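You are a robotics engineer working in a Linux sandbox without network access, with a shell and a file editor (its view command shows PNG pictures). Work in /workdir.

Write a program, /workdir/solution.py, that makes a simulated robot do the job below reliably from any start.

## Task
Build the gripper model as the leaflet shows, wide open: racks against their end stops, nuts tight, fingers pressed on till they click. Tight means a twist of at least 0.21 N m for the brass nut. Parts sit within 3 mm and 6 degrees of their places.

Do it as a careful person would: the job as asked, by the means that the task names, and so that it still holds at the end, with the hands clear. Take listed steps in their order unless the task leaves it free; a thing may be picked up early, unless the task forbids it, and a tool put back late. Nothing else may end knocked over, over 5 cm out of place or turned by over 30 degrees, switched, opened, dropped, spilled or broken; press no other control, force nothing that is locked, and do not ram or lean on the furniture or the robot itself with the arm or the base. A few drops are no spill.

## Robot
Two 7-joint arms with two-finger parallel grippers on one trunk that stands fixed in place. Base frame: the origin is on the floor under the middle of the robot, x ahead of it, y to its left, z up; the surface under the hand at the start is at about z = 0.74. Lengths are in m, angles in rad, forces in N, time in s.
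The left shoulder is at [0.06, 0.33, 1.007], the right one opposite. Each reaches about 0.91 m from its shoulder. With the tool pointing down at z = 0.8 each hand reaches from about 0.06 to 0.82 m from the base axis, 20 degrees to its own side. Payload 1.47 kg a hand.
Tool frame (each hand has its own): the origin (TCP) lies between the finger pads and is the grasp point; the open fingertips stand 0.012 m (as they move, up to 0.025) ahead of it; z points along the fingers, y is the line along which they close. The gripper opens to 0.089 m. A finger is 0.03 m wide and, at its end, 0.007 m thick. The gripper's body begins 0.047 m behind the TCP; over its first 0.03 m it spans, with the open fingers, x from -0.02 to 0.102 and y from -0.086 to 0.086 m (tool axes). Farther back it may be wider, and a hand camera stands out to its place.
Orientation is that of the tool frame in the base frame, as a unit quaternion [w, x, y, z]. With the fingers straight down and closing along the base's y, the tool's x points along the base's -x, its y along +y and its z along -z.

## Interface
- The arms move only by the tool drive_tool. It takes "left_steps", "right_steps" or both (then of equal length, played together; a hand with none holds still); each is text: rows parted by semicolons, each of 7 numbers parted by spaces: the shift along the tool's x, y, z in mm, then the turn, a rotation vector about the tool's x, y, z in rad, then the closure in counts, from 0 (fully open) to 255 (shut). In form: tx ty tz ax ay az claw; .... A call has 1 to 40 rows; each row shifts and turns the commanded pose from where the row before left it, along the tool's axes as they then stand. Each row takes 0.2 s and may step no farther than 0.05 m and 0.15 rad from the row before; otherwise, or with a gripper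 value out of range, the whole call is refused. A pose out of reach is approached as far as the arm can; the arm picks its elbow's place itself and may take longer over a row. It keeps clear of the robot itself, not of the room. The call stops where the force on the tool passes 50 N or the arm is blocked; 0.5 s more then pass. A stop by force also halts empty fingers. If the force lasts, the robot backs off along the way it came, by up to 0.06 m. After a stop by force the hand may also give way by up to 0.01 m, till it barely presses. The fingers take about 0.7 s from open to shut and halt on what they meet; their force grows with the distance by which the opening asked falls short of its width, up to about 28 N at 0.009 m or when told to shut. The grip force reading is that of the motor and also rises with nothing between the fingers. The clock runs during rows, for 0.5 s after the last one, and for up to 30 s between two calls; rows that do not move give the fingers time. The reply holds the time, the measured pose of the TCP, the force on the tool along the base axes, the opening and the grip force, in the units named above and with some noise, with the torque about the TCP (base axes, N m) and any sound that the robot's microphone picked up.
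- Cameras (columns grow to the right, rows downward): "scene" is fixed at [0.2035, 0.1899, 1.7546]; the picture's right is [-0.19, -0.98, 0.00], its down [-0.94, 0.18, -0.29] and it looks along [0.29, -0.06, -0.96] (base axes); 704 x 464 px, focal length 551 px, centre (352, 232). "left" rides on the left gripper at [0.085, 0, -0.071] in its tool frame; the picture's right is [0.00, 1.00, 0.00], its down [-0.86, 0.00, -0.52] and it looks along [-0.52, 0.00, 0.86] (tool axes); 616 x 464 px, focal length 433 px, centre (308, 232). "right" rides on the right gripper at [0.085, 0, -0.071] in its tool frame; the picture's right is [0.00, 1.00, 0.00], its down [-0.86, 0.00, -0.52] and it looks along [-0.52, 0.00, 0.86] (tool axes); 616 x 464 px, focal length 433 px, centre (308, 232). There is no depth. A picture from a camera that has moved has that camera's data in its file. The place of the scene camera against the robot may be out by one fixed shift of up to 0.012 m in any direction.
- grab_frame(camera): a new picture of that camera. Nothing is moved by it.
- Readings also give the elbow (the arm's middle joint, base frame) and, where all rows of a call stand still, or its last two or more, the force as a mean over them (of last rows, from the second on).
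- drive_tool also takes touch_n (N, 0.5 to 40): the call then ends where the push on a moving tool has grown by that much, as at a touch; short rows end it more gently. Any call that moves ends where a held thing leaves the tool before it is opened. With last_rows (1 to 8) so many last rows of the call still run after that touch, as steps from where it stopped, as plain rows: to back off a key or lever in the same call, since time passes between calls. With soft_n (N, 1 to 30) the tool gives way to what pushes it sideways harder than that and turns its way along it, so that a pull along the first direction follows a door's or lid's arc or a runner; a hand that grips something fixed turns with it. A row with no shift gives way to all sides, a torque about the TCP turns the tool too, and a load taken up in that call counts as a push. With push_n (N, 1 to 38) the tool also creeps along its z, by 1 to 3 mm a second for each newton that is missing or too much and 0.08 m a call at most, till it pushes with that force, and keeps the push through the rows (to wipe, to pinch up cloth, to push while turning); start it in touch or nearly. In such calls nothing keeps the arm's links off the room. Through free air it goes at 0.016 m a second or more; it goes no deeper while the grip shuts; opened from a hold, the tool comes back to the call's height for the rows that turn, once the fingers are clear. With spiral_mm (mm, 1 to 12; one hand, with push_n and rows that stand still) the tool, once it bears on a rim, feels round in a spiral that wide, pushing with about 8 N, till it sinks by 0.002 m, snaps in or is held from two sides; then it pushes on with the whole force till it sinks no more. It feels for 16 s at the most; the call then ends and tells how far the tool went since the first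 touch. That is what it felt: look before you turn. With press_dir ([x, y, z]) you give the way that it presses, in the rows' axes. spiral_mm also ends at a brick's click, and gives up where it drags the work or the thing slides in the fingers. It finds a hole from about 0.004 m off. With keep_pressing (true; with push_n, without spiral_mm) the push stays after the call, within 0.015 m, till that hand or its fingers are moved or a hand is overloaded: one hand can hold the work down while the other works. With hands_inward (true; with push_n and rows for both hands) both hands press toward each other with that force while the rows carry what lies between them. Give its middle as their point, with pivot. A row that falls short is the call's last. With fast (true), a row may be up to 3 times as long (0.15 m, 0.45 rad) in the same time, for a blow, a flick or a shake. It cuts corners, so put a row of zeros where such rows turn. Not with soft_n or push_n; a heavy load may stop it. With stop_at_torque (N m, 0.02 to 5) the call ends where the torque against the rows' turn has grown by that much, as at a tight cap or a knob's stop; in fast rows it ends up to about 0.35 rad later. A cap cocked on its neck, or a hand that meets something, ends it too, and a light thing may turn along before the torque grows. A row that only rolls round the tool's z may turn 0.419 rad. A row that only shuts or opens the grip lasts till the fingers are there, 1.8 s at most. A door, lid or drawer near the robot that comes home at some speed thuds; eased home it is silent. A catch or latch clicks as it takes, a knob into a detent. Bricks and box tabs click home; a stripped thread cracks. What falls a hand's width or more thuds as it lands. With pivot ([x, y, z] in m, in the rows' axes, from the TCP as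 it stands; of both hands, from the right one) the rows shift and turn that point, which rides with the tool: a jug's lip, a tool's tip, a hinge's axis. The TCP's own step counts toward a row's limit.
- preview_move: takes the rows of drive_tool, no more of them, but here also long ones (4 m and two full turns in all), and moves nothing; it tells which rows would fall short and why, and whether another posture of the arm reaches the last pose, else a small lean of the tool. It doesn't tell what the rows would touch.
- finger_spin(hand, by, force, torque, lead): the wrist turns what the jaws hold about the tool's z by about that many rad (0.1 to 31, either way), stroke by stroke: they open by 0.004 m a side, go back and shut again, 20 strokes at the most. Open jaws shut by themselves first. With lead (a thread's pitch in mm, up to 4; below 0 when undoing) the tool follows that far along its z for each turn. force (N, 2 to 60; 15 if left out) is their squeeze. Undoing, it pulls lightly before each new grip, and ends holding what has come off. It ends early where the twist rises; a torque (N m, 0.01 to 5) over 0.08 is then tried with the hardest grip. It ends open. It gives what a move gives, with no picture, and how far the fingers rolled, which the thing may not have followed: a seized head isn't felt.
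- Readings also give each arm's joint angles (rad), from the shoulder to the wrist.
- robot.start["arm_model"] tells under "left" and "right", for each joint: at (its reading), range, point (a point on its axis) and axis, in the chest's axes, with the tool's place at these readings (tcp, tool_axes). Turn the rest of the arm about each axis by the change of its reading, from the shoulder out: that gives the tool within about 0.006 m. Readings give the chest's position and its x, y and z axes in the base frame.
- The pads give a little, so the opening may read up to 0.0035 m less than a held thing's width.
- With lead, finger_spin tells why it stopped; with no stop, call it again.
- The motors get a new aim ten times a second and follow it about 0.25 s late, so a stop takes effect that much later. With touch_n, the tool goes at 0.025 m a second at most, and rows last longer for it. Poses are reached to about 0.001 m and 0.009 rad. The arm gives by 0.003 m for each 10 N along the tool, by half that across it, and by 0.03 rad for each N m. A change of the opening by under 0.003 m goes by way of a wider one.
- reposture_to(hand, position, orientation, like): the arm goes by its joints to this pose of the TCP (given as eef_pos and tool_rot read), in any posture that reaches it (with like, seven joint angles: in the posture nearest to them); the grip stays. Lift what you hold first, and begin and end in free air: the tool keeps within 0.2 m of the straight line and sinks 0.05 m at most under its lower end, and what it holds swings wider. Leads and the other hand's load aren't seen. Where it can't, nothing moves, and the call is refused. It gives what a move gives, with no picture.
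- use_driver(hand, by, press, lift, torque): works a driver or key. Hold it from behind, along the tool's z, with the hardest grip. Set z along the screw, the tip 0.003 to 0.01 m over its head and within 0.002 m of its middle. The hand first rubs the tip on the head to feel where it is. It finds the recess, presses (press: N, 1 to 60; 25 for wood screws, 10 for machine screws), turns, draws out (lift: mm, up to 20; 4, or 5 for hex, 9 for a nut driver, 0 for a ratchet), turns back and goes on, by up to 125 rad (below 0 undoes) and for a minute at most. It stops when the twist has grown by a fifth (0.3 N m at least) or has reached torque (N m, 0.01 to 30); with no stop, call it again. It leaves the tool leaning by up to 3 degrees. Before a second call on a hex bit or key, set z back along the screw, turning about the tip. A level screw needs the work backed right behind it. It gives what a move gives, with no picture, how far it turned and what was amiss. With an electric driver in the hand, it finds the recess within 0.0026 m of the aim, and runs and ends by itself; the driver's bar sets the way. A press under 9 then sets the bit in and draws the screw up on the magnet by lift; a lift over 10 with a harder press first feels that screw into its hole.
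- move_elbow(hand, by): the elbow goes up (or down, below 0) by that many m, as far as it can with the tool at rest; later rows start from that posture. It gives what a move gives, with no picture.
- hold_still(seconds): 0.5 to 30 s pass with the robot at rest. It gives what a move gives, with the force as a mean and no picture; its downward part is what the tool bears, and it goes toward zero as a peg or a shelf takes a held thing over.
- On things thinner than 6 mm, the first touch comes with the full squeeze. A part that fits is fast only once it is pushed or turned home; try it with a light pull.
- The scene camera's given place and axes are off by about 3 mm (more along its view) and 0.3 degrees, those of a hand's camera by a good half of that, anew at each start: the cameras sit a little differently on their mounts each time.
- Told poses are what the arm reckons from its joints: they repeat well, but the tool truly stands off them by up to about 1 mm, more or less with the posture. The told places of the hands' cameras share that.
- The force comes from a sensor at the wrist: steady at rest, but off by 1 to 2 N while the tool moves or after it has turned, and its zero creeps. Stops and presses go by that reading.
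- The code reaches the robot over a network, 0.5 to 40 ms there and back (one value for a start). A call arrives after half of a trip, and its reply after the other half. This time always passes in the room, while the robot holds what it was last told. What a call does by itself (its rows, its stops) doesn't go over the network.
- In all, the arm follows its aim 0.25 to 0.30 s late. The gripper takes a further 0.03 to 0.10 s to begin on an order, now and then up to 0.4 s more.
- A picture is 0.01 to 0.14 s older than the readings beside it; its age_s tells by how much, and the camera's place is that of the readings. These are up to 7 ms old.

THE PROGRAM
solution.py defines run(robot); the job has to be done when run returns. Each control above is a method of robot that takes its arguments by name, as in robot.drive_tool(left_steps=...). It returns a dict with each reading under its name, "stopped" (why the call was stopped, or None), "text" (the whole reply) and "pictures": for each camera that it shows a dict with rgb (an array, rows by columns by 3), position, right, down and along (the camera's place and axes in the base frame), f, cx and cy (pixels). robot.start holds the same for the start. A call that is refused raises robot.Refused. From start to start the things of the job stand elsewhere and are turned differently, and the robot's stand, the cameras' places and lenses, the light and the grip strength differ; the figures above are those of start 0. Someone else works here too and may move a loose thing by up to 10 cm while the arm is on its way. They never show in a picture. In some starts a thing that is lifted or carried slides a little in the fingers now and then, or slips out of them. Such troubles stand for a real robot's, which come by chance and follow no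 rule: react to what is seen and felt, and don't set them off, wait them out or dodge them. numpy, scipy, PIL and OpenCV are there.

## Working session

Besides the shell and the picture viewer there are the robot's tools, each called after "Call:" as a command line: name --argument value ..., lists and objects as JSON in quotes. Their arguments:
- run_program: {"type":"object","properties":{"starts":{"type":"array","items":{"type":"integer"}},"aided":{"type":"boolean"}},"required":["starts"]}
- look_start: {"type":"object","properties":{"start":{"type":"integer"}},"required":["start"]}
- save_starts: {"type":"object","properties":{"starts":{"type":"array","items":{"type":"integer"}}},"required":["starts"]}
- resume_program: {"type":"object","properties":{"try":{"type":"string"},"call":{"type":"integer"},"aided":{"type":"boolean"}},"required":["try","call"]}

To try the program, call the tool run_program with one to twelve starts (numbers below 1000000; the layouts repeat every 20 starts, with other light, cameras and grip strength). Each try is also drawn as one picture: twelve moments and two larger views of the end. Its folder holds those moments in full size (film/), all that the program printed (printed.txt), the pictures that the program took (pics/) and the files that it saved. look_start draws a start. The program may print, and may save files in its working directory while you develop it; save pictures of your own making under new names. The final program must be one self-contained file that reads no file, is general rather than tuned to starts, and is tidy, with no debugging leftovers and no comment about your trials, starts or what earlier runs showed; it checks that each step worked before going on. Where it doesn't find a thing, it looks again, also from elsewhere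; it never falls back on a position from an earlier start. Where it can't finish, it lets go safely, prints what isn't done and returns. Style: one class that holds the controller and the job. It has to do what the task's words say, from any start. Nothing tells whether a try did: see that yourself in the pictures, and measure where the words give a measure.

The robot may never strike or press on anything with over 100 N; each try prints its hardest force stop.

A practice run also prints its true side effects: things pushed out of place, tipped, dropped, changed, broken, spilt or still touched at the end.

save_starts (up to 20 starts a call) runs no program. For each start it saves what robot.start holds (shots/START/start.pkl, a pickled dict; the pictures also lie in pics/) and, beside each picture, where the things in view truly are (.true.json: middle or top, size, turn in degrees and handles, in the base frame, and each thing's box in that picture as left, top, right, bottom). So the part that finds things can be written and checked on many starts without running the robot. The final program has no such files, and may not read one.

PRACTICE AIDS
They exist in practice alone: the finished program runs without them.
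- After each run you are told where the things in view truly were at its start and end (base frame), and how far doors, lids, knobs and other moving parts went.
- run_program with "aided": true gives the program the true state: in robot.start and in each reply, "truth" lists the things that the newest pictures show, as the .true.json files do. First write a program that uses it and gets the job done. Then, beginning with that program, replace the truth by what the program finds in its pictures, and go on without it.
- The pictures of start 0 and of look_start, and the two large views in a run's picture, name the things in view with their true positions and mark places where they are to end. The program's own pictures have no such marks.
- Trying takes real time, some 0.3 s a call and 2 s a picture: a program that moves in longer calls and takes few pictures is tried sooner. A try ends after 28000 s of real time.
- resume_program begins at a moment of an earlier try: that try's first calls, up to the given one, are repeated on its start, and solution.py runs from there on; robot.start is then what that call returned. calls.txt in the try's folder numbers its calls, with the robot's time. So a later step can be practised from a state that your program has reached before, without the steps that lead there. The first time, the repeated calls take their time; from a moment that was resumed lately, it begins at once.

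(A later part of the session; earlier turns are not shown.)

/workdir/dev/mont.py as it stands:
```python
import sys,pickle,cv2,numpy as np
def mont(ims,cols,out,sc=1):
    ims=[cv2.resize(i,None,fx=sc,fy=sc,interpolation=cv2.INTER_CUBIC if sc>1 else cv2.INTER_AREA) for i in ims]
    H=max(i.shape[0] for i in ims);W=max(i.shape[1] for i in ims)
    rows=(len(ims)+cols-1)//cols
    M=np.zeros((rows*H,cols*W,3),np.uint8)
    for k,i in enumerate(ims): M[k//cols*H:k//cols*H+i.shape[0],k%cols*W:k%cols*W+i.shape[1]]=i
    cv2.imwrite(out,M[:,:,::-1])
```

View /workdir/runs/017_start61/film.png

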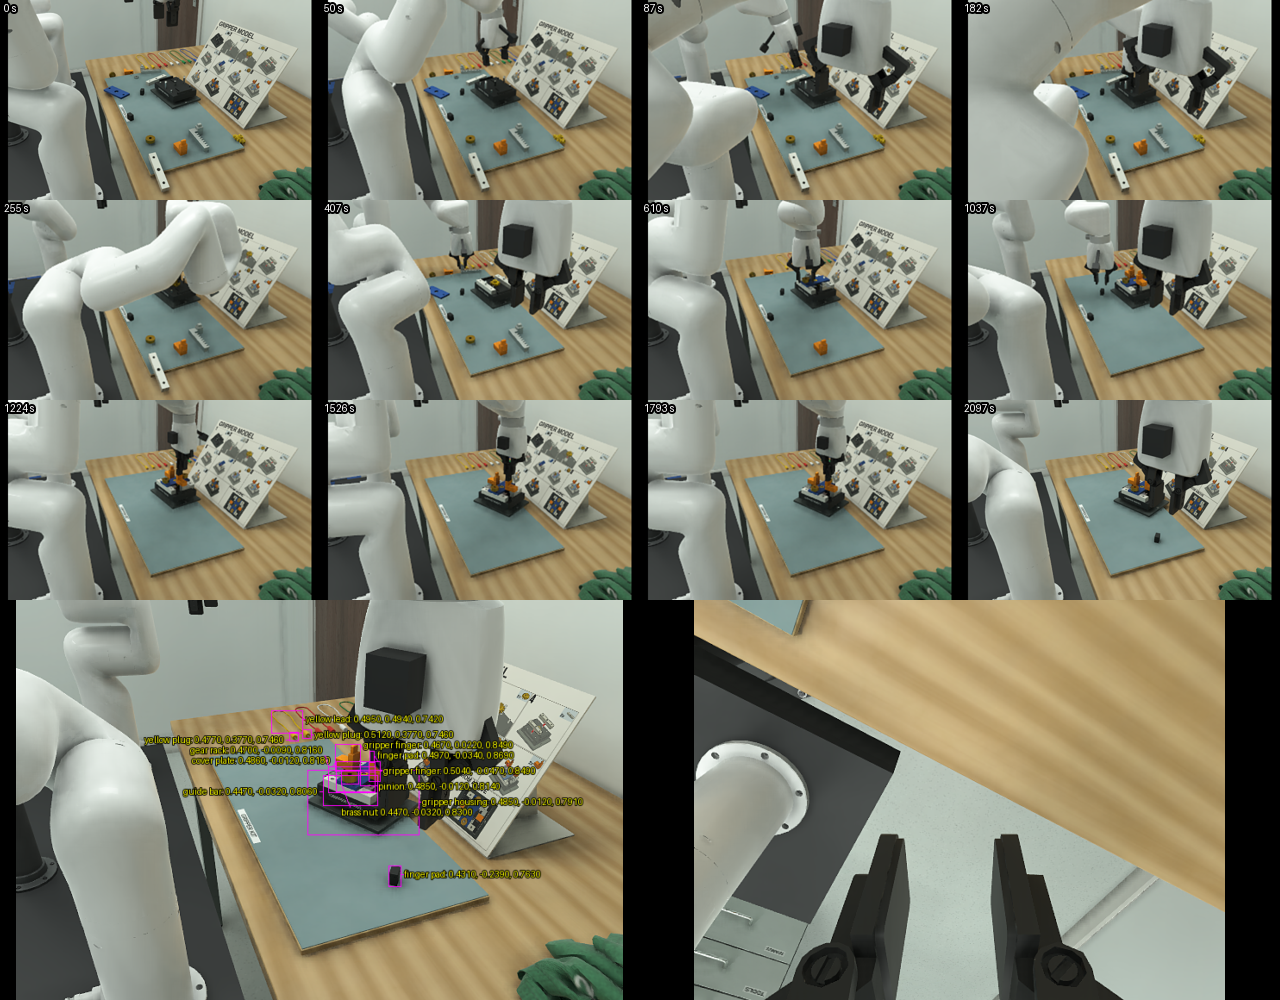

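```bash
cd /workdir && sed -n '229,335p' runs/017_start61/printed.txt | cut -c1-200
```

```text
[1008] DONE finger
[1017] inspect left pad 0.68 0.72 [366.75 111.11 751.98] yaw 151.7 tilt 0.0
[1029] slot [1.07 1.01 1.09 0.8 ] 4 True [-0. -1.  0.  1.]
[1029] direct left [0. 0. 3.] 14 16 lean 0 to [489.92  21.85 857.65] yaw -80.1 tilt 0.1
[1037] pre [0.3 0. ] 0.69
[1040] gripped 14.1 of 14 off [ 0.12  0.7  -0.18] [ 0.2 -0.1 -0.1]
[1041] lift [ 0.4 -0.3 -0.1]
[1048] hold [-0.93 -0.   -0.  ] 0.5 free [-0.87  0.   -0.31] [ 0.   -0.92 -0.11] 0.56
[1048] track [-0.51 -0.44 -0.53] [484.62  49.44 798.2 ] yaw 99.9 tilt 0.1 0.65
[1048] measure finger [-42.69   0.38  26.03] yaw 0.2 tilt 0.0 0.74
[1050] hold [ 0.21  0.   -0.01] 0.54 free [ 0.54  0.   -0.36] [ 0. -0.  0.] 0.55
[1050] track [ 0.03  0.06 -0.08] [484.66  49.39 798.29] yaw 100.0 tilt 0.1 0.65
[1050] measure finger [-42.61   0.42  26.04] yaw 0.1 tilt 0.0 0.74
[1050] hover [-0.45  0.52  2.86]
[1051] hover [0.85 0.12 2.96]
[1052] hover [-0.65 -0.38  0.46]
[1054] sink 8 [ 0.29  0.31 13.96] [-0.5  0.   0.3] [0.02, 0.03, 0.0] []
[1056] hold [ 0.    0.   -0.01] 0.53 free [ 0.34 -0.   -0.46] [ 0.   -0.32 -0.1 ] 0.55
[1056] track [ 0.08  0.12 -0.08] [484.76  49.29 798.36] yaw 100.0 tilt 0.1 0.64
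[1056] measure finger [-42.6    0.42  26.04] yaw 0.3 tilt 0.0 0.74
[1056] hover [0.35 0.17 3.05]
[1057] hover [-0.55 -0.23  3.15]
[1059] hover [ 0.25  0.47 -0.05]
[1060] sink 8 [-0.31 -0.76 12.8 ] [-0.3 -0.2  0.8] [0.01, 0.08, -0.01] []
[1078] spiral [-3.21  3.34 -1.7 ] None
[1080] sink 8 [ 0.  -0.1 -1.8] [ 0.9 -1.4 14.4] [-0.03, -0.18, -0.02] []
[1081] pushed 0.03547100735214546 0.15899003539353732 []
[1083] track [ 0.25 -0.15 -0.55] [484.97  49.48 798.91] yaw 100.0 tilt 0.1 0.46
[1083] measure pad [-28.32   1.17  60.04] yaw 4.2 tilt 0.0 0.18
[1092] track [0.36 0.41 0.86] [484.37  49.28 798.12] yaw 99.9 tilt 0.1 0.43
[1092] measure pad [-27.18   1.07  60.04] yaw 4.6 tilt 0.0 0.16
Trying again: the pad is not in its place.
[1118] housing [485.2   48.94 798.  ] yaw 99.7 tilt 0.0 0.65 0.46
[1133] inspect left pad 0.24 0.08 [487.86  26.67 798.17] yaw 99.6 tilt 0.0
[1133] stock [('pad', 0.71)] missing ['pad']
[1147] inspect right pad 0.71 0.71 [272.53 -49.18 751.93] yaw 18.1 tilt 0.0
[1156] slot [1.01 1.   1.05 0.8 ] 4 True [ 0. -1. -0.  1.]
[1156] direct right [0. 0. 3.] 14 16 lean 0 to [488.71  21.96 858.15] yaw -79.8 tilt 0.1
[1164] pre [0.3 0.2] 0.65
[1168] gripped 14.1 of 14 off [ 0.25  0.3  -0.  ] [-0.2 -0.1  0. ]
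[1168] lift [-0.6 -0.2 -0.1]
[1174] hold [-1.18  0.   -0.01] 0.59 free [-0.9   0.   -0.26] [ 0.01  0.13 -0.21] 0.59
[1174] track [ 0.91  1.15 -0.82] [485.47  48.3  798.94] yaw 99.7 tilt 0.1 0.48
[1174] measure finger [-42.62   1.    26.04] yaw 0.3 tilt 0.0 0.31
[1176] hold [ 0.23  0.   -0.01] 0.53 free [ 0.93 -0.   -0.6 ] [ 0.    0.46 -0.06] 0.58
[1176] track [ 0.11 -0.06  0.  ] [485.57  48.38 798.93] yaw 99.7 tilt 0.1 0.45
[1176] measure finger [-42.66   0.95  26.04] yaw 0.2 tilt 0.0 0.32
[1176] hover [-0.23 -0.4   3.24]
[1177] hover [ 0.17 -0.4   2.64]
[1178] hover [0.37 0.5  1.24]
[1180] sink 8 [ 0.21  0.29 20.19] [-0.4 -0.6  1.2] [-0.06, -0.02, 0.0] []
[1182] hold [ 0.23  0.   -0.01] 0.53 free [ 0.63 -0.   -0.4 ] [ 0.    0.05 -0.02] 0.54
[1182] track [ 0.05  0.15 -0.08] [485.65  48.24 799.01] yaw 99.7 tilt 0.1 0.47
[1182] measure finger [-42.62   0.8   26.04] yaw -0.2 tilt 0.0 0.35
[1182] hover [ 0.02 -0.51  2.17]
[1183] hover [-0.67  0.29  3.57]
[1184] hover [0.93 0.09 1.07]
[1185] sink 8 [ 0.35  0.27 20.23] [ 0.1 -0.5  1. ] [-0.05, -0.03, -0.01] []
[1203] spiral [ 0.65 -2.13 20.13] None
[1204] sink 8 [-0.3   0.4  20.33] [-0.4 -0.7  1.2] [0.04, 0.07, 0.01] []
[1206] hold [-0.48  0.   -0.02] 0.54 free [ 0.26 -0.   -0.72] [-0.    0.16  0.05] 0.58
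[1206] track [-0.2  -0.05  0.38] [485.45  48.25 798.63] yaw 99.9 tilt 0.1 0.46
[1206] measure finger [-41.77  -0.25  26.04] yaw 0.5 tilt 0.0 0.52
[1206] hover [-1.28 -1.32  2.58]
[1207] hover [0.13 0.38 3.18]
[1208] hover [0.33 0.28 1.58]
[1210] sink 8 [ 0.46  0.36 20.63] [-0.2 -0.4  0.6] [0.01, 0.0, -0.01] []
[1224] spiral [ 4.26 -6.64 20.43] None
[1226] sink 8 [ 0.7  -0.4  20.63] [-0.2 -0.5  0.9] [0.01, 0.04, 0.0] []
Trying again: the pad does not go onto its seat.
[1227] lift [ 0.1  0.1 -0.1]
[1257] housing [484.85  49.28 798.  ] yaw 99.8 tilt 0.0 0.75 0.49
[1270] inspect left pad 0.16 0.07 [490.03  25.29 798.76] yaw 104.4 tilt 0.0
[1270] stock [] missing ['pad']
[1278] hold [ 0.46 -0.   -0.  ] 0.57 free [ 1.02 -0.   -0.21] [ 0.    2.24 -0.01] 0.55
[1282] set down [-0.12  0.14 -0.62] [-0.3  0.2  0. ]
[1293] inspect right pad 0.71 0.64 [ 412.73 -229.24  762.6 ] yaw 159.5 tilt 90.0
[1309] slot [0.69 1.01 0.99 0.8 ] 4 False [ 0. -1. -0.  1.]
[1309] regrip left [ 0.    3.03 12.75] 14 16 lean 30 to [429.34 220.62 752.  ] yaw 40.0 tilt 0.0
[1314] pre [0.2 0.4] 0.65
[1317] gripped 14.1 of 14 off [-0.51  0.55 -0.  ] [0.  0.1 0. ]
[1318] lift [-0.1  0.2 -0.2]
[1326] hold [-1.68 -0.36  0.  ] 0.32 free [-4.42 -0.29  0.75] [ 0.01 -4.34 -0.26] 0.6
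[1330] set down [-0.19  0.33 -2.85] [0.1 0.3 1. ]
[1342] inspect left pad 0.64 0.68 [436.31 213.39 763.36] yaw -139.0 tilt 90.0
[1351] SHORT (np.float64(3.18417655286773), np.float64(0.24687250195248686)) [460.68 204.53 852.76] yaw -20.0 tilt 172.0 [1.075, 0.894, -0.344, 1.082, 0.412, 1.276, 1.061] []
[1352] slot [0.22 1.02 0.8  0.8 ] 3 True [ 0. -1. -0.  1.]
[1357] regrip right [ 0.    3.03 12.75] 14 16 lean 30 to [ 431.47 -219.37  752.  ] yaw 140.0 tilt 0.0
[1363] SHORT (np.float64(90.0056144198077), np.float64(1.9678107685916377)) [405.02 249.44 826.98] yaw 131.0 tilt 150.0 [1.292, 1.127, -0.346, 0.52, -0.164, 1.717, -1.155] []
[1365] pre [0.5 0.7] 0.68
[1368] gripped 14.8 of 14 off [ 0.03  1.91 -1.48] [-0.1  0.2  0.5]
[1369] lift [ 0.3  0.4 -0.5]
[1371] SHORT (np.float64(479.30672012748477), np.float64(114.21525581781219)) [ 414.9 -239.3  800. ] yaw 50.0 tilt 120.0 [1.251, 1.265, -0.44, 0.372, -0.066, 1.733, -1.203] []
Trying again: the right hand was stopped in row 10 (right hand): the force on the tool passed its limit at 51 N (the readings are from after the stop); the commanded pose is now the measured one.
[1375] lift [-0.5  1.4 -0.1]
[1404] housing [485.01 -11.21 798.  ] yaw 117.6 tilt 0.0 0.65 0.53
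[1412] inspect right pad 0.26 0.15 [527.56 -58.6  809.09] yaw -153.0 tilt 90.0
[1412] stock [] missing ['pad']
[1416] hold [-0.42 -0.02 -0.  ] 0.14 free [ 14.36   1.11 -10.61] [-0.02 15.08  0.27] 0.54
[1418] set down [0.36 0.06 4.05] [-0.3  0.6  0. ]
[1431] inspect right pad 0.68 0.65 [ 437.1  -235.61  773.88] yaw 21.6 tilt 180.0
[1434] slot [1.02 0.22 1.   0.8 ] 3 True [-1. -0.  0.  1.]
[1438] regrip right [-0.   -3.03 12.75] 14 16 lean 30 to [ 431.56 -239.37  752.  ] yaw -40.0 tilt 0.0
[1443] pre [0.4 0.8] 0.65
[1447] gripped 14.1 of 14 off [-0.17  0.42  0.23] [ 0.1 -0.1 -0.3]
[1448] lift [-0.3  0.1 -0.1]
[1454] hold [-0.44  0.    0.01] 0.56 free [-4.77 -0.11  3.62] [-0.   -5.78  0.11] 0.57
```

```bash
cd /workdir && cat src/30_motion.py src/60_plan.py
```

```text
    # -------------------------------------------------------------------- motion

    def take(self, reply):
        """Keeps the readings of a reply and returns why its call stopped, if it did."""
        self.reading = reply
        self.clicked |= "snap" in reply.get("text", "")
        for hand in HANDS:
            w, x, y, z = reply[hand + "_tool_rot"]
            axes = Rotation.from_quat([x, y, z, w]).as_matrix()
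            self.tool[hand] = self.pose(np.array(reply[hand + "_eef_pos"]) * 1000, axes)
        return reply.get("stopped")

    def width(self, hand):
        return self.reading[hand + "_width"] * 1000

    def force(self, hand):
        return np.array(self.reading[hand + "_wrist_force"])

    def pointing(self, heading, pitch=0.0):
        """Tool axes; at heading 0 the camera is on the robot's side of the fingers."""
        return self.rot(z=heading) @ self.rot(y=pitch) @ DOWN

    def view_pose(self, point, heading, pitch, distance):
        """The tool pose at which the camera looks at a point from a distance."""
        axes = self.pointing(heading, pitch)
        return self.pose(point - axes @ (CAMERA_AT + distance * CAMERA_LOOKS), axes)

    def twist(self, hand, pose):
        """Splits a tool pose into a lean and a heading, and tells the wrist's winding there."""
        lean = self.swing(-UP, pose[:3, 2])
        flat = lean.T @ pose[:3, :3] @ DOWN
        heading = np.degrees(np.arctan2(flat[1, 0], flat[0, 0]))
        bearing = np.degrees(np.arctan2(pose[1, 3] - 330 * SIDE[hand], pose[0, 3] - 60))
        return self.rotvec(lean), heading, (SIDE[hand] * (heading - bearing) + 30) % 360 - 30

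    def strain(self, hand, pose):
        """How awkward a pose is for the arm: a wrist near its limits, or fingers that point back."""
        lean, _, winding = self.twist(hand, pose)
        outward = self.unit(pose[:2, 3] - (60, 330 * SIDE[hand]))
        return (abs(winding - 140) / 140) ** 4 + 2 * max(0, -pose[:2, 2] @ outward) + np.linalg.norm(lean)

    def leg(self, hand, start, end, winding, pace):
        """Poses along a straight line, turning the way that the wrist can follow."""
        lean0, heading0, wound0 = self.twist(hand, start)
        lean1, heading1, wound1 = self.twist(hand, end)
        wound0 += 360 * round((winding - wound0) / 360)
        for other in (wound1 - 360, wound1 + 360):
            if -45 < other < 345 and abs(other - wound0) < abs(wound1 - wound0):
                wound1 = other
        turn = heading1 - heading0
        turn += 360 * round((SIDE[hand] * (wound1 - wound0) - turn) / 360)
        shift = end[:3, 3] - start[:3, 3]
        sweep = np.hypot(np.radians(turn), np.linalg.norm(lean1 - lean0))
        count = int(np.ceil(max(np.linalg.norm(shift) / pace, sweep / (max(pace, 40) / 320), 1)))
        poses = []
        for part in np.arange(1, count + 1) / count:
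            lean = Rotation.from_rotvec(lean0 + part * (lean1 - lean0)).as_matrix()
            poses.append(self.pose(start[:3, 3] + part * shift, lean @ self.pointing(heading0 + part * turn)))
        return poses, wound1

    def path(self, hand, stations, pace=40.0):
        """The poses from the tool's through the stations, at most pace apart."""
        poses = [self.tool[hand]]
        winding = 180 + np.degrees(self.reading[hand + "_joint angles"][6])
        for station in stations:
            more, winding = self.leg(hand, poses[-1], station, winding, pace)
            poses += more
        return poses

    def rows(self, hand, poses):
        steps = [np.linalg.inv(before) @ after for before, after in zip(poses, poses[1:])]
        rows = [[f"{value:.5f}" for value in (*step[:3, 3], *self.rotvec(step))] for step in steps]
        return {hand + "_steps": "; ".join(" ".join(row + [str(self.claw[hand])]) for row in rows)}

    def reaches(self, hand, stations):
        """Whether the arm can follow a path through the stations."""
        try:
            reply = self.robot.preview_move(**self.rows(hand, self.path(hand, stations, 220)))
        except self.robot.Refused:
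            return False
        return "fall short" not in reply["text"]

    def drive(self, hand, poses, **options):
        """Drives from the first pose through the others and returns why it stopped, if it did."""
        for first in range(0, len(poses) - 1, 40):
            stop = self.take(self.robot.drive_tool(**self.rows(hand, poses[first:first + 41]), **options))
            if stop:
                return stop
        return None

    def stay(self, hand, rows=1, **options):
        return self.drive(hand, [self.tool[hand]] * (rows + 1), **options)

    def feel(self, hand, goal, force, pace=3.0):
        """Moves slowly toward a pose and tells whether a touch ended the move."""
        return bool(self.drive(hand, self.path(hand, [goal], pace), touch_n=force))

    def move(self, hand, *stations, pace=40.0):
        """Moves through free air and comes to rest at the last station."""
        goal = stations[-1]
        for _ in range(3):
            stop = self.drive(hand, self.path(hand, stations, pace) + [goal])
            if stop:
                raise RuntimeError(f"the {hand} hand was {stop}")
            if max(self.offset(goal, self.tool[hand])) < 3:
                return
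            self.say("SHORT", self.offset(goal, self.tool[hand]), self.desc(goal), self.reading[hand + "_joint angles"], self.sounds())  # dbg
            stations = [goal]
        raise RuntimeError(f"the {hand} hand fell short of its goal")

    def set_opening(self, hand, opening):
        self.claw[hand] = int(np.clip(round(255 * (1 - opening / FULL_OPEN)), 0, 255))
        self.stay(hand)

    # ------------------------------------------------------------------ planning

    def things(self, but=None):
        """The models and poses of all that is known to stand on the table."""
        things = [("board", self.board), ("leaflet", self.leaflet), ("housing", self.housing)]
        things += [(part.kind, part.pose) for part in self.loose if part is not but]
        things += [(step.kind, self.housing @ step.seat) for step in self.built]
        return [(self.models[kind], pose) for kind, pose in things if pose is not None] \
            + [(model, np.eye(4)) for model in self.clutter]

    def clearance(self, body, pose, things, enough=6.0):
        """The gap between a body and the table with its things, as far as it is under what is enough."""
        least = min(enough, self.apply(pose, body.corners)[:, 2].min() - TABLE_Z)
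        for model, at in things:
            relative = np.linalg.inv(at) @ pose
            for first, second, between in ((body, model, relative), (model, body, np.linalg.inv(relative))):
                corners = self.apply(between, first.corners)
                if least < 0 or (corners.min(0) > second.high + least).any() \
                        or (corners.max(0) < second.low - least).any():
                    break
                points = self.apply(between, first.points)
                points = points[((points > second.low - least) & (points < second.high + least)).all(1)]
                if len(points):
                    least = min(least, *(self.distance(points, planes).min() for planes in second.planes))
        return least

    def grip_clearance(self, grip, pose, play, things):
        """The gap round a hand at a part's pose, both holding it and opened by the play."""
        tool = pose @ grip.pose
        gap = self.clearance(self.hand_model(grip.width + play), tool, things)
        return min(gap, self.clearance(self.hand_model(grip.width), tool, things)) if gap > 0 else gap

    def floor_at(self, point):
        """The height of the housing, the board or the table under a point."""
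        if (np.abs(self.apply(np.linalg.inv(self.housing), point)[:2]) < (70, 54)).all():
            return self.housing[2, 3]
        return BOARD_Z if (np.abs(self.apply(np.linalg.inv(self.board), point)[:2]) < (150, 320)).all() else TABLE_Z

    def lying(self, model, axes, spot, floor):
        """The pose of a part that rests on a floor with its middle over a spot."""
        middle = axes @ model.middle
        return self.pose((*(spot[:2] - middle[:2]), floor - (model.corners @ axes[2]).min()), axes)

    def usable(self, model, axes):
        """Which of a part's grips keep the hand over the level of the part's lowest point."""
        poses = np.array([grip.pose for grip in model.grips])
        widths = np.array([grip.width for grip in model.grips])
        ups = axes[2] @ poses[:, :3]
        lowest = np.zeros(len(poses))
        for width in set(widths):
            corners = np.vstack([self.hand_model(width + play).corners for play in (0, 12)])
            lowest[widths == width] = (ups[widths == width, :3] @ corners.T).min(1)
        return (lowest + ups[:, 3] > (model.corners @ axes[2]).min() + 1) & (ups[:, 2] < -0.4)

    def turns_to_upright(self, model):
        """For each rest of a part, its usable grips and the number of regrips that stand the part upright."""
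        usable = [self.usable(model, axes) for axes in model.rests]
        turns = [0 if self.lean(model, axes) < 5 else 9 for axes in model.rests]
        for _, first, second in product(range(3), range(len(turns)), range(len(turns))):
            if (usable[first] & usable[second]).any():
                turns[first] = min(turns[first], turns[second] + 1)
        return sorted(zip(turns, model.rests, usable), key=lambda rest: rest[0])

    def lean(self, model, axes):
        """How far a part is from upright."""
        return min(self.angle(axes[:3, :3] @ symmetry[:3, 2], UP) for symmetry in model.symmetries)

    def picks(self, hand, part, grips):
        """Yields those grips with which the hand gets round the part, the best first."""
        things = self.things(but=part)
        itself = [(self.models[part.kind], part.pose)]
        grips = sorted(grips, key=lambda grip: grip.cost + self.strain(hand, part.pose @ grip.pose))
        for play, margin in ((16, 2.5), (9, 0.9)):
            found = 0
            for grip in grips:
                tool = part.pose @ grip.pose
                wide = self.hand_model(grip.width + play)
                if self.grip_clearance(grip, part.pose, play, things) > 0.9 and self.clearance(wide, tool, itself) > 0.9 \
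                        and all(self.clearance(wide, tool @ self.pose((0, 0, -back)), things + itself) > margin
                                for back in (3, 20, 45)):
                    yield Record(hand=hand, part=part, grip=grip, play=play, tool=tool)
                    found += 1
                    if found == 12:
                        break

    def with_route(self, pick, pose):
        """Completes a plan with the part's goal, if the arm can get from the pick to there."""
        place = pose @ pick.grip.pose
        lift = self.raised(pick.tool, 100)
        stations = [lift, pick.tool, lift, self.raised(place, 70), place]
        if self.reaches(pick.hand, stations):
            return Record(**vars(pick), goal=pose)
        return None

    def plan_direct(self, hand, part, step):
        """A pick from which the part can go straight to its seat."""
        model, things = self.models[part.kind], self.things(but=part)
        grips = [grip for grip in model.grips if (grip.centred or part.kind != "nut")
                 and self.lean(model, -grip.pose[:3, :3].T) < 1 and (part.pose @ grip.pose)[2, 2] < -0.55]
        previews = 0
        for pick in self.picks(hand, part, grips):
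            seats = [self.housing @ step.seat @ symmetry for symmetry in model.symmetries]
            seats = [seat for seat in seats if (seat @ pick.grip.pose)[2, 2] < -0.9]
            for seat in sorted(seats, key=lambda seat: self.strain(hand, seat @ pick.grip.pose))[:6]:
                if self.grip_clearance(pick.grip, seat, RELEASE, things) > 0.9:
                    previews += 1
                    plan = self.with_route(pick, seat)
                    if plan or previews == 12:
                        return plan
                    break
        return None

    def free_spots(self, hand, part):
        """Places on the board with room round them, near the part and in easy reach of the hand."""
        spots = self.apply(self.board, [(x, y, 0) for x in range(-90, 91, 15) for y in range(-260, 261, 20)])
        points = np.vstack([self.apply(pose, model.points[::3]) for model, pose in self.things(but=part)])
        points = points[points[:, 2] > BOARD_Z + 2]
        room = np.array([np.linalg.norm(points[:, :2] - spot[:2], axis=1).min() for spot in spots])
        cost = (np.linalg.norm(spots - part.pose[:3, 3], axis=1) / 12 - np.minimum(room, 90)
                + np.linalg.norm(spots[:, :2] - (430, 230 * SIDE[hand]), axis=1) / 8)
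        chosen = []
        for spot in spots[np.argsort(cost)]:
            if all(np.linalg.norm(spot - other) > 55 for other in chosen):
                chosen.append(spot)
        return chosen[:5]

    def set_downs(self, hand, part, grip, axes, spots):
        """Yields poses on free spots in which the hand can leave a part, the easiest first."""
        model, things = self.models[part.kind], self.things(but=part)
        others = things[1:]
        for spot in spots:
            poses = [self.lying(model, self.rot(z=yaw) @ axes, spot, BOARD_Z) for yaw in range(0, 360, 20)]
            for pose in sorted(poses, key=lambda pose: self.strain(hand, pose @ grip.pose))[:9]:
                if self.clearance(model, self.raised(pose, 4), others, 14) >= 14 \
                        and self.clearance(self.hand_model(grip.width + 14), self.raised(pose @ grip.pose, 6), others) >= 6:
                    yield pose
                    break

    def plan_regrip(self, hand, part):
        """A pick and a free spot that bring the part nearer to standing upright in the open."""
        model, spots = self.models[part.kind], self.free_spots(hand, part)
        here = self.usable(model, part.pose[:3, :3])
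        previews = 0
        for _, axes, usable in self.turns_to_upright(model):
            grips = [grip for grip, good in zip(model.grips, here & usable) if good]
            for pick in islice(self.picks(hand, part, grips), 8):
                for pose in islice(self.set_downs(hand, part, pick.grip, axes, spots), 2):
                    previews += 1
                    plan = self.with_route(pick, pose)
                    if plan or previews == 30:
                        return plan
        return None

    def route(self, hand, goal):
        """Stations that take the hand, and what it holds, over everything to a pose."""
        things = self.things()
        bodies = [(self.hand_model(self.width(hand)), np.eye(4))]
        if self.held and self.held.hand == hand:
            bodies.append((self.models[self.held.part.kind], np.linalg.inv(self.held.pose)))
        top = max([840.0] + [self.apply(pose, model.corners)[:, 2].max() + 12 for model, pose in things
                             if model is not self.models["leaflet"]])
        for extra in (0, 30, 70, 120, 180):
            stations = []
            for pose in (self.tool[hand], goal):
                lowest = min(self.apply(pose @ at, body.corners)[:, 2].min() for body, at in bodies)
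                stations.append(self.raised(pose, max(0, top + extra - lowest)))
            poses = self.path(hand, stations, 70)
            poses = poses[len(self.path(hand, stations[:1], 70)) - 1:]
            if all(self.clearance(body, pose @ at, things, 10) >= 10 for pose in poses for body, at in bodies):
                break
        return stations + [goal]

    def travel(self, hand, goal):
        self.move(hand, *self.route(hand, goal))

    def park(self, hand):
        """Puts a hand out of the way."""
        pose = self.pose((300, 470 * SIDE[hand], 1060), self.pointing(150 * SIDE[hand]))
        if self.offset(self.tool[hand], pose)[0] > 20:
            self.travel(hand, pose)
```

```bash
cd /workdir && grep -n -E " 13(5[7-9]|6[0-9]|7[0-5])\.[0-9]" runs/017_start61/calls.txt | cut -c1-420 | head -40; echo; head -5 runs/017_start61/calls.txt | cut -c1-300; ls runs/017_start61
```

```text
724:724 1357.1 s drive_tool
725:725 1357.4 s preview_move
726:726 1358.6 s drive_tool
727:727 1363.4 s drive_tool
728:728 1364.9 s drive_tool
729:729 1364.9 s grab_frame
730:730 1367.3 s drive_tool
731:731 1368.3 s drive_tool
732:732 1369.2 s drive_tool
733:733 1370.4 s drive_tool
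734:734 1371.3 s drive_tool
735:735 1374.2 s drive_tool
736:736 1375.1 s drive_tool

1 8.7 s drive_tool
2 8.7 s preview_move
3 15.1 s drive_tool
4 15.1 s grab_frame
5 18.3 s drive_tool
calls.txt
film
film.png
pics
printed.txt
shots.pkl
solution.py
```

```bash
cd /workdir && cat dev/x_common.py dev/x_full.py dev/off.py; cat src/65_look.py
```

```text
import pickle
np.set_printoptions(precision=2,suppress=True,linewidth=170)
NAMES={'gripper housing':'housing','thrust ring':'ring','pinion':'pinion','guide bar':'bar','gear rack':'rack','cover plate':'cover','brass nut':'nut','gripper finger':'finger','finger pad':'pad'}
class Dev(GripperBuilder):
    def __init__(s,robot):
        s.shots=[]; s.truths={}; super().__init__(robot); s.note(robot.start)
    def note(s,o):
        for t in o.get('truth') or []: s.truths[(t['name'],tuple(t['centre']))]=t
        s.last_truth=o.get('truth') or []
    def look(s,hand,tag=None):
        import sys
        o=s.robot.grab_frame(camera=hand); s.note(o)
        s.shots.append(dict(tag=tag or [n for n in [f.name for f in __import__('traceback').extract_stack()][-2::-1] if n not in('look_at','look_from','close_views','look_past','<genexpr>','<listcomp>')][0]+' '+getattr(s,'what',''),cam=hand,pic=o['pictures'][hand],tool=s.tool.get(hand),width=s.width(hand) if hand in HANDS else 0,mount=s.mount[hand].copy(),truth=o.get('truth'),time=s.reading['time_s'],
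            housing=s.housing,board=s.board,built=[dict(kind=t.kind,seat=t.seat) for t in s.built],loose=[(p.kind,p.pose) for p in s.loose],held=s.held and (s.held.part.kind,s.held.pose),leaflet=s.leaflet,edge=s.front_edge,tone=dict(s.board_tone)))
        return s.make_view(o['pictures'][hand],hand)
    def true_pose(s,t):
        k=NAMES[t['name']]; c=np.array(t['centre'])*1000
        R=s.rot(z=t['yaw']+(90 if k=='cover' else 0))
        return s.pose(c-R@s.models[k].middle,R)
    def save(s): pickle.dump(s.shots,open('shots.pkl','wb'))
    def say(s,*a): print(f"[{s.reading['time_s']:.0f}]",*a)
    def desc(s,T): return f"{T[:3,3]} yaw {np.degrees(np.arctan2(T[1,0],T[0,0])):.1f} tilt {s.angle(T[:3,2],[0,0,1]):.1f}"
def run(robot):
    b=Dev(robot)
    try: b.run()
    finally: b.save()
import os
os.environ['OMP_NUM_THREADS']=os.environ['OPENBLAS_NUM_THREADS']='1'
# offline access to the class
import sys,glob,pickle,types,numpy as np,cv2
sys.path.insert(0,'/workdir/dev'); sys.path.insert(0,'/workdir')
from mont import mont
src=''.join(open(f).read() for f in sorted(glob.glob('/workdir/src/[0-8]*.py')))+open('/workdir/dev/x_common.py').read()
exec(compile(src,'built','exec'))
def offline(start=0):
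    return Dev(types.SimpleNamespace(start=pickle.load(open(f'/workdir/shots/{start}/start.pkl','rb'))))
def shots(run): return pickle.load(open(glob.glob(f'/workdir/runs/{run}*/shots.pkl')[0],'rb'))
def view(b,s):
    if 'mount' in s: b.mount[s['cam']]=s['mount'].copy()
    b.tool[s['cam']]=s['tool']; b.reading[s['cam']+'_width']=s['width']/1000
    return b.make_view(s['pic'],s['cam'])
def overlay(b,items,v,scale=3,gam=.7,box=None,cover=(),pad=10):
    U=[]
    for m,T in items:
        i=b.visible(m,T,v,cover); U.append(b.project(v,b.apply(T,m.points[i])))
    uv=np.vstack(U)
    if not len(uv): return v.rgb[::4,::4]
    lo=np.maximum(uv.min(0)-pad,0).astype(int); hi=np.minimum(uv.max(0)+pad,v.rgb.shape[1::-1]).astype(int)
    if box: lo,hi=np.array(box[:2]),np.array(box[2:])
    im=(255*(v.rgb[lo[1]:hi[1],lo[0]:hi[0]]/255.)**gam).astype(np.uint8)
    im=cv2.resize(im,None,fx=scale,fy=scale,interpolation=cv2.INTER_CUBIC)
    for k,u in enumerate(U):
        for p in (u-lo+.5)*scale-.5: cv2.circle(im,tuple(int(x) for x in np.round(p*16)),14,[(255,0,0),(0,255,0),(0,255,255),(255,0,255)][k%4],-1,cv2.LINE_AA,4)
    return im
def dims(b,make,d,T,views,rounds=4,cover=()):
    d=dict(d)
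    for r in range(rounds):
        T,sc=b.fit(make(d),T,views,cover=cover,reaches=(8,6,4,3,2,2) if r==0 else (3,2,2))
        for k in d:
            xs=np.arange(-4,5)*(0.4 if r<2 else 0.15); ys=[]
            for x in xs:
                m=make({**d,k:d[k]+x}); ys.append(b.fit(m,T,views,cover=cover,reaches=(2,2))[1])
            ys=np.array(ys); w=np.exp((ys-ys.max())/0.004); d[k]=round(d[k]+(w*xs).sum()/w.sum(),2)
    return d,T,sc
def survey(start):
    f=sorted(glob.glob(f'/workdir/runs/00[789]_start{start}/shots.pkl'))[-1]; return pickle.load(open(f,'rb'))
cv2.setNumThreads(1)
def shots_of(run,start): return pickle.load(open(glob.glob(f'/workdir/runs/{run}_start{start}/shots.pkl')[0],'rb'))
def restore(b,s):
    b.board,b.housing,b.leaflet,b.front_edge=s['board'],s['housing'],s['leaflet'],s['edge']; b.board_tone=dict(s['tone'])
    b.built=[Record(**d) for d in s['built']]; b.loose=[Record(kind=k,pose=p) for k,p in s['loose']]
def truths(S):
    T={}
    for s in S:
        for t in s['truth'] or []: T[(t['name'],tuple(t['centre']))]=t
    return list(T.values())

    # ------------------------------------------------------------------- looking

    def look_at(self, hand, point, heading, pitch, distance):
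        """A view of a point, if the hand has room there and can reach."""
        pose = self.view_pose(point, heading, pitch, distance)
        if self.clearance(self.hand_model(FULL_OPEN), pose, self.things(), 18) < 18:
            return None
        self.park(OTHER[hand])
        if not self.reaches(hand, [pose]):
            return None
        self.travel(hand, pose)
        if self.claw[hand] and not (self.held and self.held.hand == hand):
            self.set_opening(hand, FULL_OPEN)
        return self.look(hand)

    def look_from(self, hand, point, cover, suits):
        """The easiest near view of a point from a direction that suits, with the other hand if this one has none."""
        def effort(option):
            pose = self.view_pose(point, *option[1:])
            turn = np.linalg.norm(self.rotvec(pose[:3, :3].T @ self.tool[option[0]][:3, :3]))
            hidden = self.hidden(point[None], self.apply(pose, CAMERA_AT), cover, 0.5)[0]
            return self.strain(option[0], pose) + abs(option[2] - 8) / 25 + option[3] / 100 + turn / 8 \
                + 20 * (option[0] != hand) + 50 * hidden

        options = [option for option in product(HANDS, range(0, 360, 20), (-8, 8, 20, PLUMB_VIEW), (190, 260))
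                   if suits(self.unit(self.apply(self.view_pose(point, *option[1:]), CAMERA_AT) - point))]
        views = (self.look_at(option[0], point, *option[1:]) for option in sorted(options, key=effort))
        return next(filter(None, views), None)

    def close_views(self, hand, point, cover):
        """Two near views of a point from different sides, or as many as can be had."""
        first = self.look_from(hand, point, cover, lambda way: True)
        second = first and self.look_from(
            hand, point, cover, lambda way: self.angle(way, first.pose[:3, 3] - point) > 30)
        return [self.colour(view) for view in (first, second) if view]

    def survey(self, shift):
        """Wide views of the board and the table round it."""
        views = []
        for hand, (x, y, pitch) in product(HANDS, ((-125, 110, 15), (-125, 320, 15), (70, 320, 36), (70, 110, 36))):
            point = self.apply(self.board, np.add((x, y * SIDE[hand], 0), (*shift, 0)))
            views.append(self.look_at(hand, point, 180, pitch, 390))
        return [self.colour(view) for view in views if view]

    def set_up(self):
        """Finds the board, the housing and the parts, and calibrates the cameras."""
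        for shift in SURVEY_SHIFTS:
            views = [self.look_at(hand, np.array([470 + 2 * shift[0], 50 + 190 * SIDE[hand] + 2 * shift[1], BOARD_Z]),
                                  180, PLUMB_VIEW, 480) for hand in HANDS[::-1]]
            self.board = self.find_board([view for view in views if view])
            if self.board is None:
                continue
            views = [self.colour(view) for view in views if view] + self.survey(shift)
            self.find_surroundings(views)
            self.housing = self.find_housing([self.confine(view) for view in views])
            if self.housing is not None:
                break
        else:
            raise RuntimeError("the board with the housing was not found")
        for hand in HANDS[::-1]:
            around = [self.look_at(hand, self.housing[:3, 3] + 10 * UP, SIDE[hand] * heading, pitch, distance)
                      for heading, pitch, distance in CALIBRATION_VIEWS]
            self.calibrate(hand, [view for view in around if view])
        for view in views:
            self.remount(view)
        self.board, _ = self.fit(self.models["board"], self.board, views, (4, 4, 0.01, 0.001, 0.001, 1))
        self.take_stock(views)

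    def explain_built(self, views):
        self.explain(views, "label", self.board)
        self.explain(views, "housing", self.housing)
        for step in self.built:
            self.explain(views, step.kind, self.housing @ step.seat)

    def take_stock(self, views, least=0.45):
        """Finds the parts that are still to be fitted, with a close look at doubtful ones, and what else lies about."""
        wanted = [step.kind for step in self.to_do[bool(self.held):]]
        self.loose, refuted = [], []
        self.explain_built(views)
        for doubtful in (False, True):
            self.clutter = self.find_clutter(views) if doubtful else []
            for part in self.candidates([kind for kind in wanted if doubtful or kind != "ring"], views):
                same = [other for other in refuted if other.kind == part.kind]
                if part.kind not in wanted or part.score < (0.15 if doubtful else SURE) or len(same) == 7 \
                        or any(self.overlap(part, other) for other in self.loose + same):
                    continue
                if doubtful and not self.inspect(self.hands_for(part)[0], part, least):
                    refuted.append(part)
                    continue
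                wanted.remove(part.kind)
                self.loose.append(part)
                self.explain(views, part.kind, part.pose)
        self.clutter = self.find_clutter(views)
        self.decoys += refuted
        self.say("stock", [(p.kind, round(float(p.score), 2)) for p in self.loose], "missing", wanted)  # dbg

    def search_again(self, least=0.45):
        """Looks over the whole table anew, each time from a little elsewhere."""
        self.searches += 1
        views = [self.confine(view) for view in self.survey(SURVEY_SHIFTS[self.searches % len(SURVEY_SHIFTS)])]
        self.refind_housing(views)
        self.take_stock(views, least)

    def refind_housing(self, views):
        """Keeps the housing's pose unless wide views show it elsewhere."""
        found = self.find_housing(views)
        if found is not None:
            found = min(found, found @ self.turned(z=180), key=lambda pose: self.offset(pose, self.housing)[1])
            if max(self.offset(found, self.housing)) > 4:
                self.housing = found

    def hands_for(self, part):
        return HANDS if self.centre(part)[1] > self.board[1, 3] / 2 else HANDS[::-1]

    def inspect(self, hand, part, least):
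        """Takes a close look at a loose part and tells whether it is there."""
        self.what = part.kind  # dbg
        middle, cover = self.centre(part), self.cover(but=part)
        views = self.close_views(hand, middle, cover)
        self.explain_built(views)
        spot = np.r_[middle[:2], self.floor_at(middle)]
        found = self.recognise(part.kind, spot, 20, views, views, cover, 8, [part.pose])
        self.say("inspect", hand, part.kind, round(part.score, 2), round(found.score, 2), found.score and self.desc(found.pose))  # dbg
        if found.score < least or any(self.overlap(found, other) for other in self.loose if other is not part):
            return False
        vars(part).update(vars(found))
        return True

    def slot_shade(self, pose, views):
        """How dark the middle of a pad's underside is against its rim, if a view shows that face."""
        grid = np.array(list(product(np.arange(-5.5, 5.6, 0.5), np.arange(-9.5, 9.6, 0.5), [0])))
        middle, rim = (np.abs(grid[:, :2]) < (2.2, 5.5)).all(1), (np.abs(grid[:, :2]) > (4, 8.2)).any(1)
        view = min(views, key=lambda view: self.angle(-pose[:3, 2], view.pose[:3, 3] - pose[:3, 3]))
        if self.angle(-pose[:3, 2], view.pose[:3, 3] - pose[:3, 3]) > 66:
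            return None
        return self.shade(view, pose, grid[middle], grid[rim])

    def find_slot(self, hand, part):
        """Looks at a pad's narrow faces, turns its pose to suit, and tells whether it is clear where the slot is."""
        middle, cover = self.pose(self.models["pad"].middle), self.cover(but=part)
        options = [part.pose @ middle @ self.turned(x=90 * k) @ np.linalg.inv(middle) for k in range(4)]
        options.sort(key=lambda pose: pose[2, 2] > 0.5)
        for pose in [None] + options:
            if pose is not None and pose[2, 2] < 0.5 and self.slot_shade(pose, part.views) is None:
                view = self.look_from(hand, pose[:3, 3], cover, lambda way: self.angle(way, -pose[:3, 2]) < 60)
                part.views += [view] * bool(view)
            shades = [self.slot_shade(option, part.views) or SLOT_SHADE for option in options]
            clear = min(shades) < 0.7 * SLOT_SHADE or sorted(shades)[1] > SLOT_SHADE
            if clear:
                break
        self.say("slot", np.round(shades, 2), len(part.views), clear, np.round([o[2, 2] for o in options], 1))  # dbg
        part.pose = options[np.argmin(shades)]
        return clear

    def still_there(self, part, view):
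        """Refines a loose part's pose with one more view, unless that shows it gone."""
        model, cover = self.models[part.kind], self.cover(but=part)
        lying_flat = max((part.pose[:3, :3] @ rest[2])[2] for rest in model.rests) > 0.9995
        slack = (2, 2, 0.1, 0.02, 0.02, 3) if lying_flat else (2, 2, 2, 2, 2, 3)
        part.pose, _ = self.fit(model, part.pose, part.views + [view], slack, cover=cover, reaches=(4, 3, 2, 2))
        pose, score = self.fit(model, part.pose, [view], slack, cover=cover, reaches=(5, 3, 2))
        self.say("pre", np.round(self.offset(pose, part.pose), 1), round(score, 2))  # dbg
        return score > 0.25

    def track_housing(self, views):
        """Follows the housing, with what is built on it, in near views; tells whether they show it there."""
        pose, score = self.fit(self.assembly(), self.housing, views, (4, 4, 0.5, 0.02, 0.02, 3),
                               reaches=(12, 9, 6, 4, 3, 2, 2))
        self.say("track", (pose - self.housing)[:3, 3] @ views[-1].tool[:3, :3], self.desc(pose), round(score, 2))  # dbg
        if score > 0.25:
            self.housing = pose
        return score > 0.25

    def measure(self, step, views):
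        """Where a part sits on the housing, at its seat's height, and how well the views bear that out."""
        cover = [planes for other in self.built if other is not step
                 for planes in self.placed(self.models[other.kind].planes, self.housing @ other.seat)]
        cover += self.placed(self.models["housing"].planes, self.housing)
        pose, score = self.fit(self.models[step.kind], self.housing @ step.seat, views, (1.5, 1, 0.02, 0.02, 0.02, 8),
                               self.housing, cover, (9, 6, 4, 3, 2, 2))
        self.say("measure", step.kind, self.desc(np.linalg.inv(self.housing) @ pose), round(score, 2))  # dbg
        return np.linalg.inv(self.housing) @ pose, score
```

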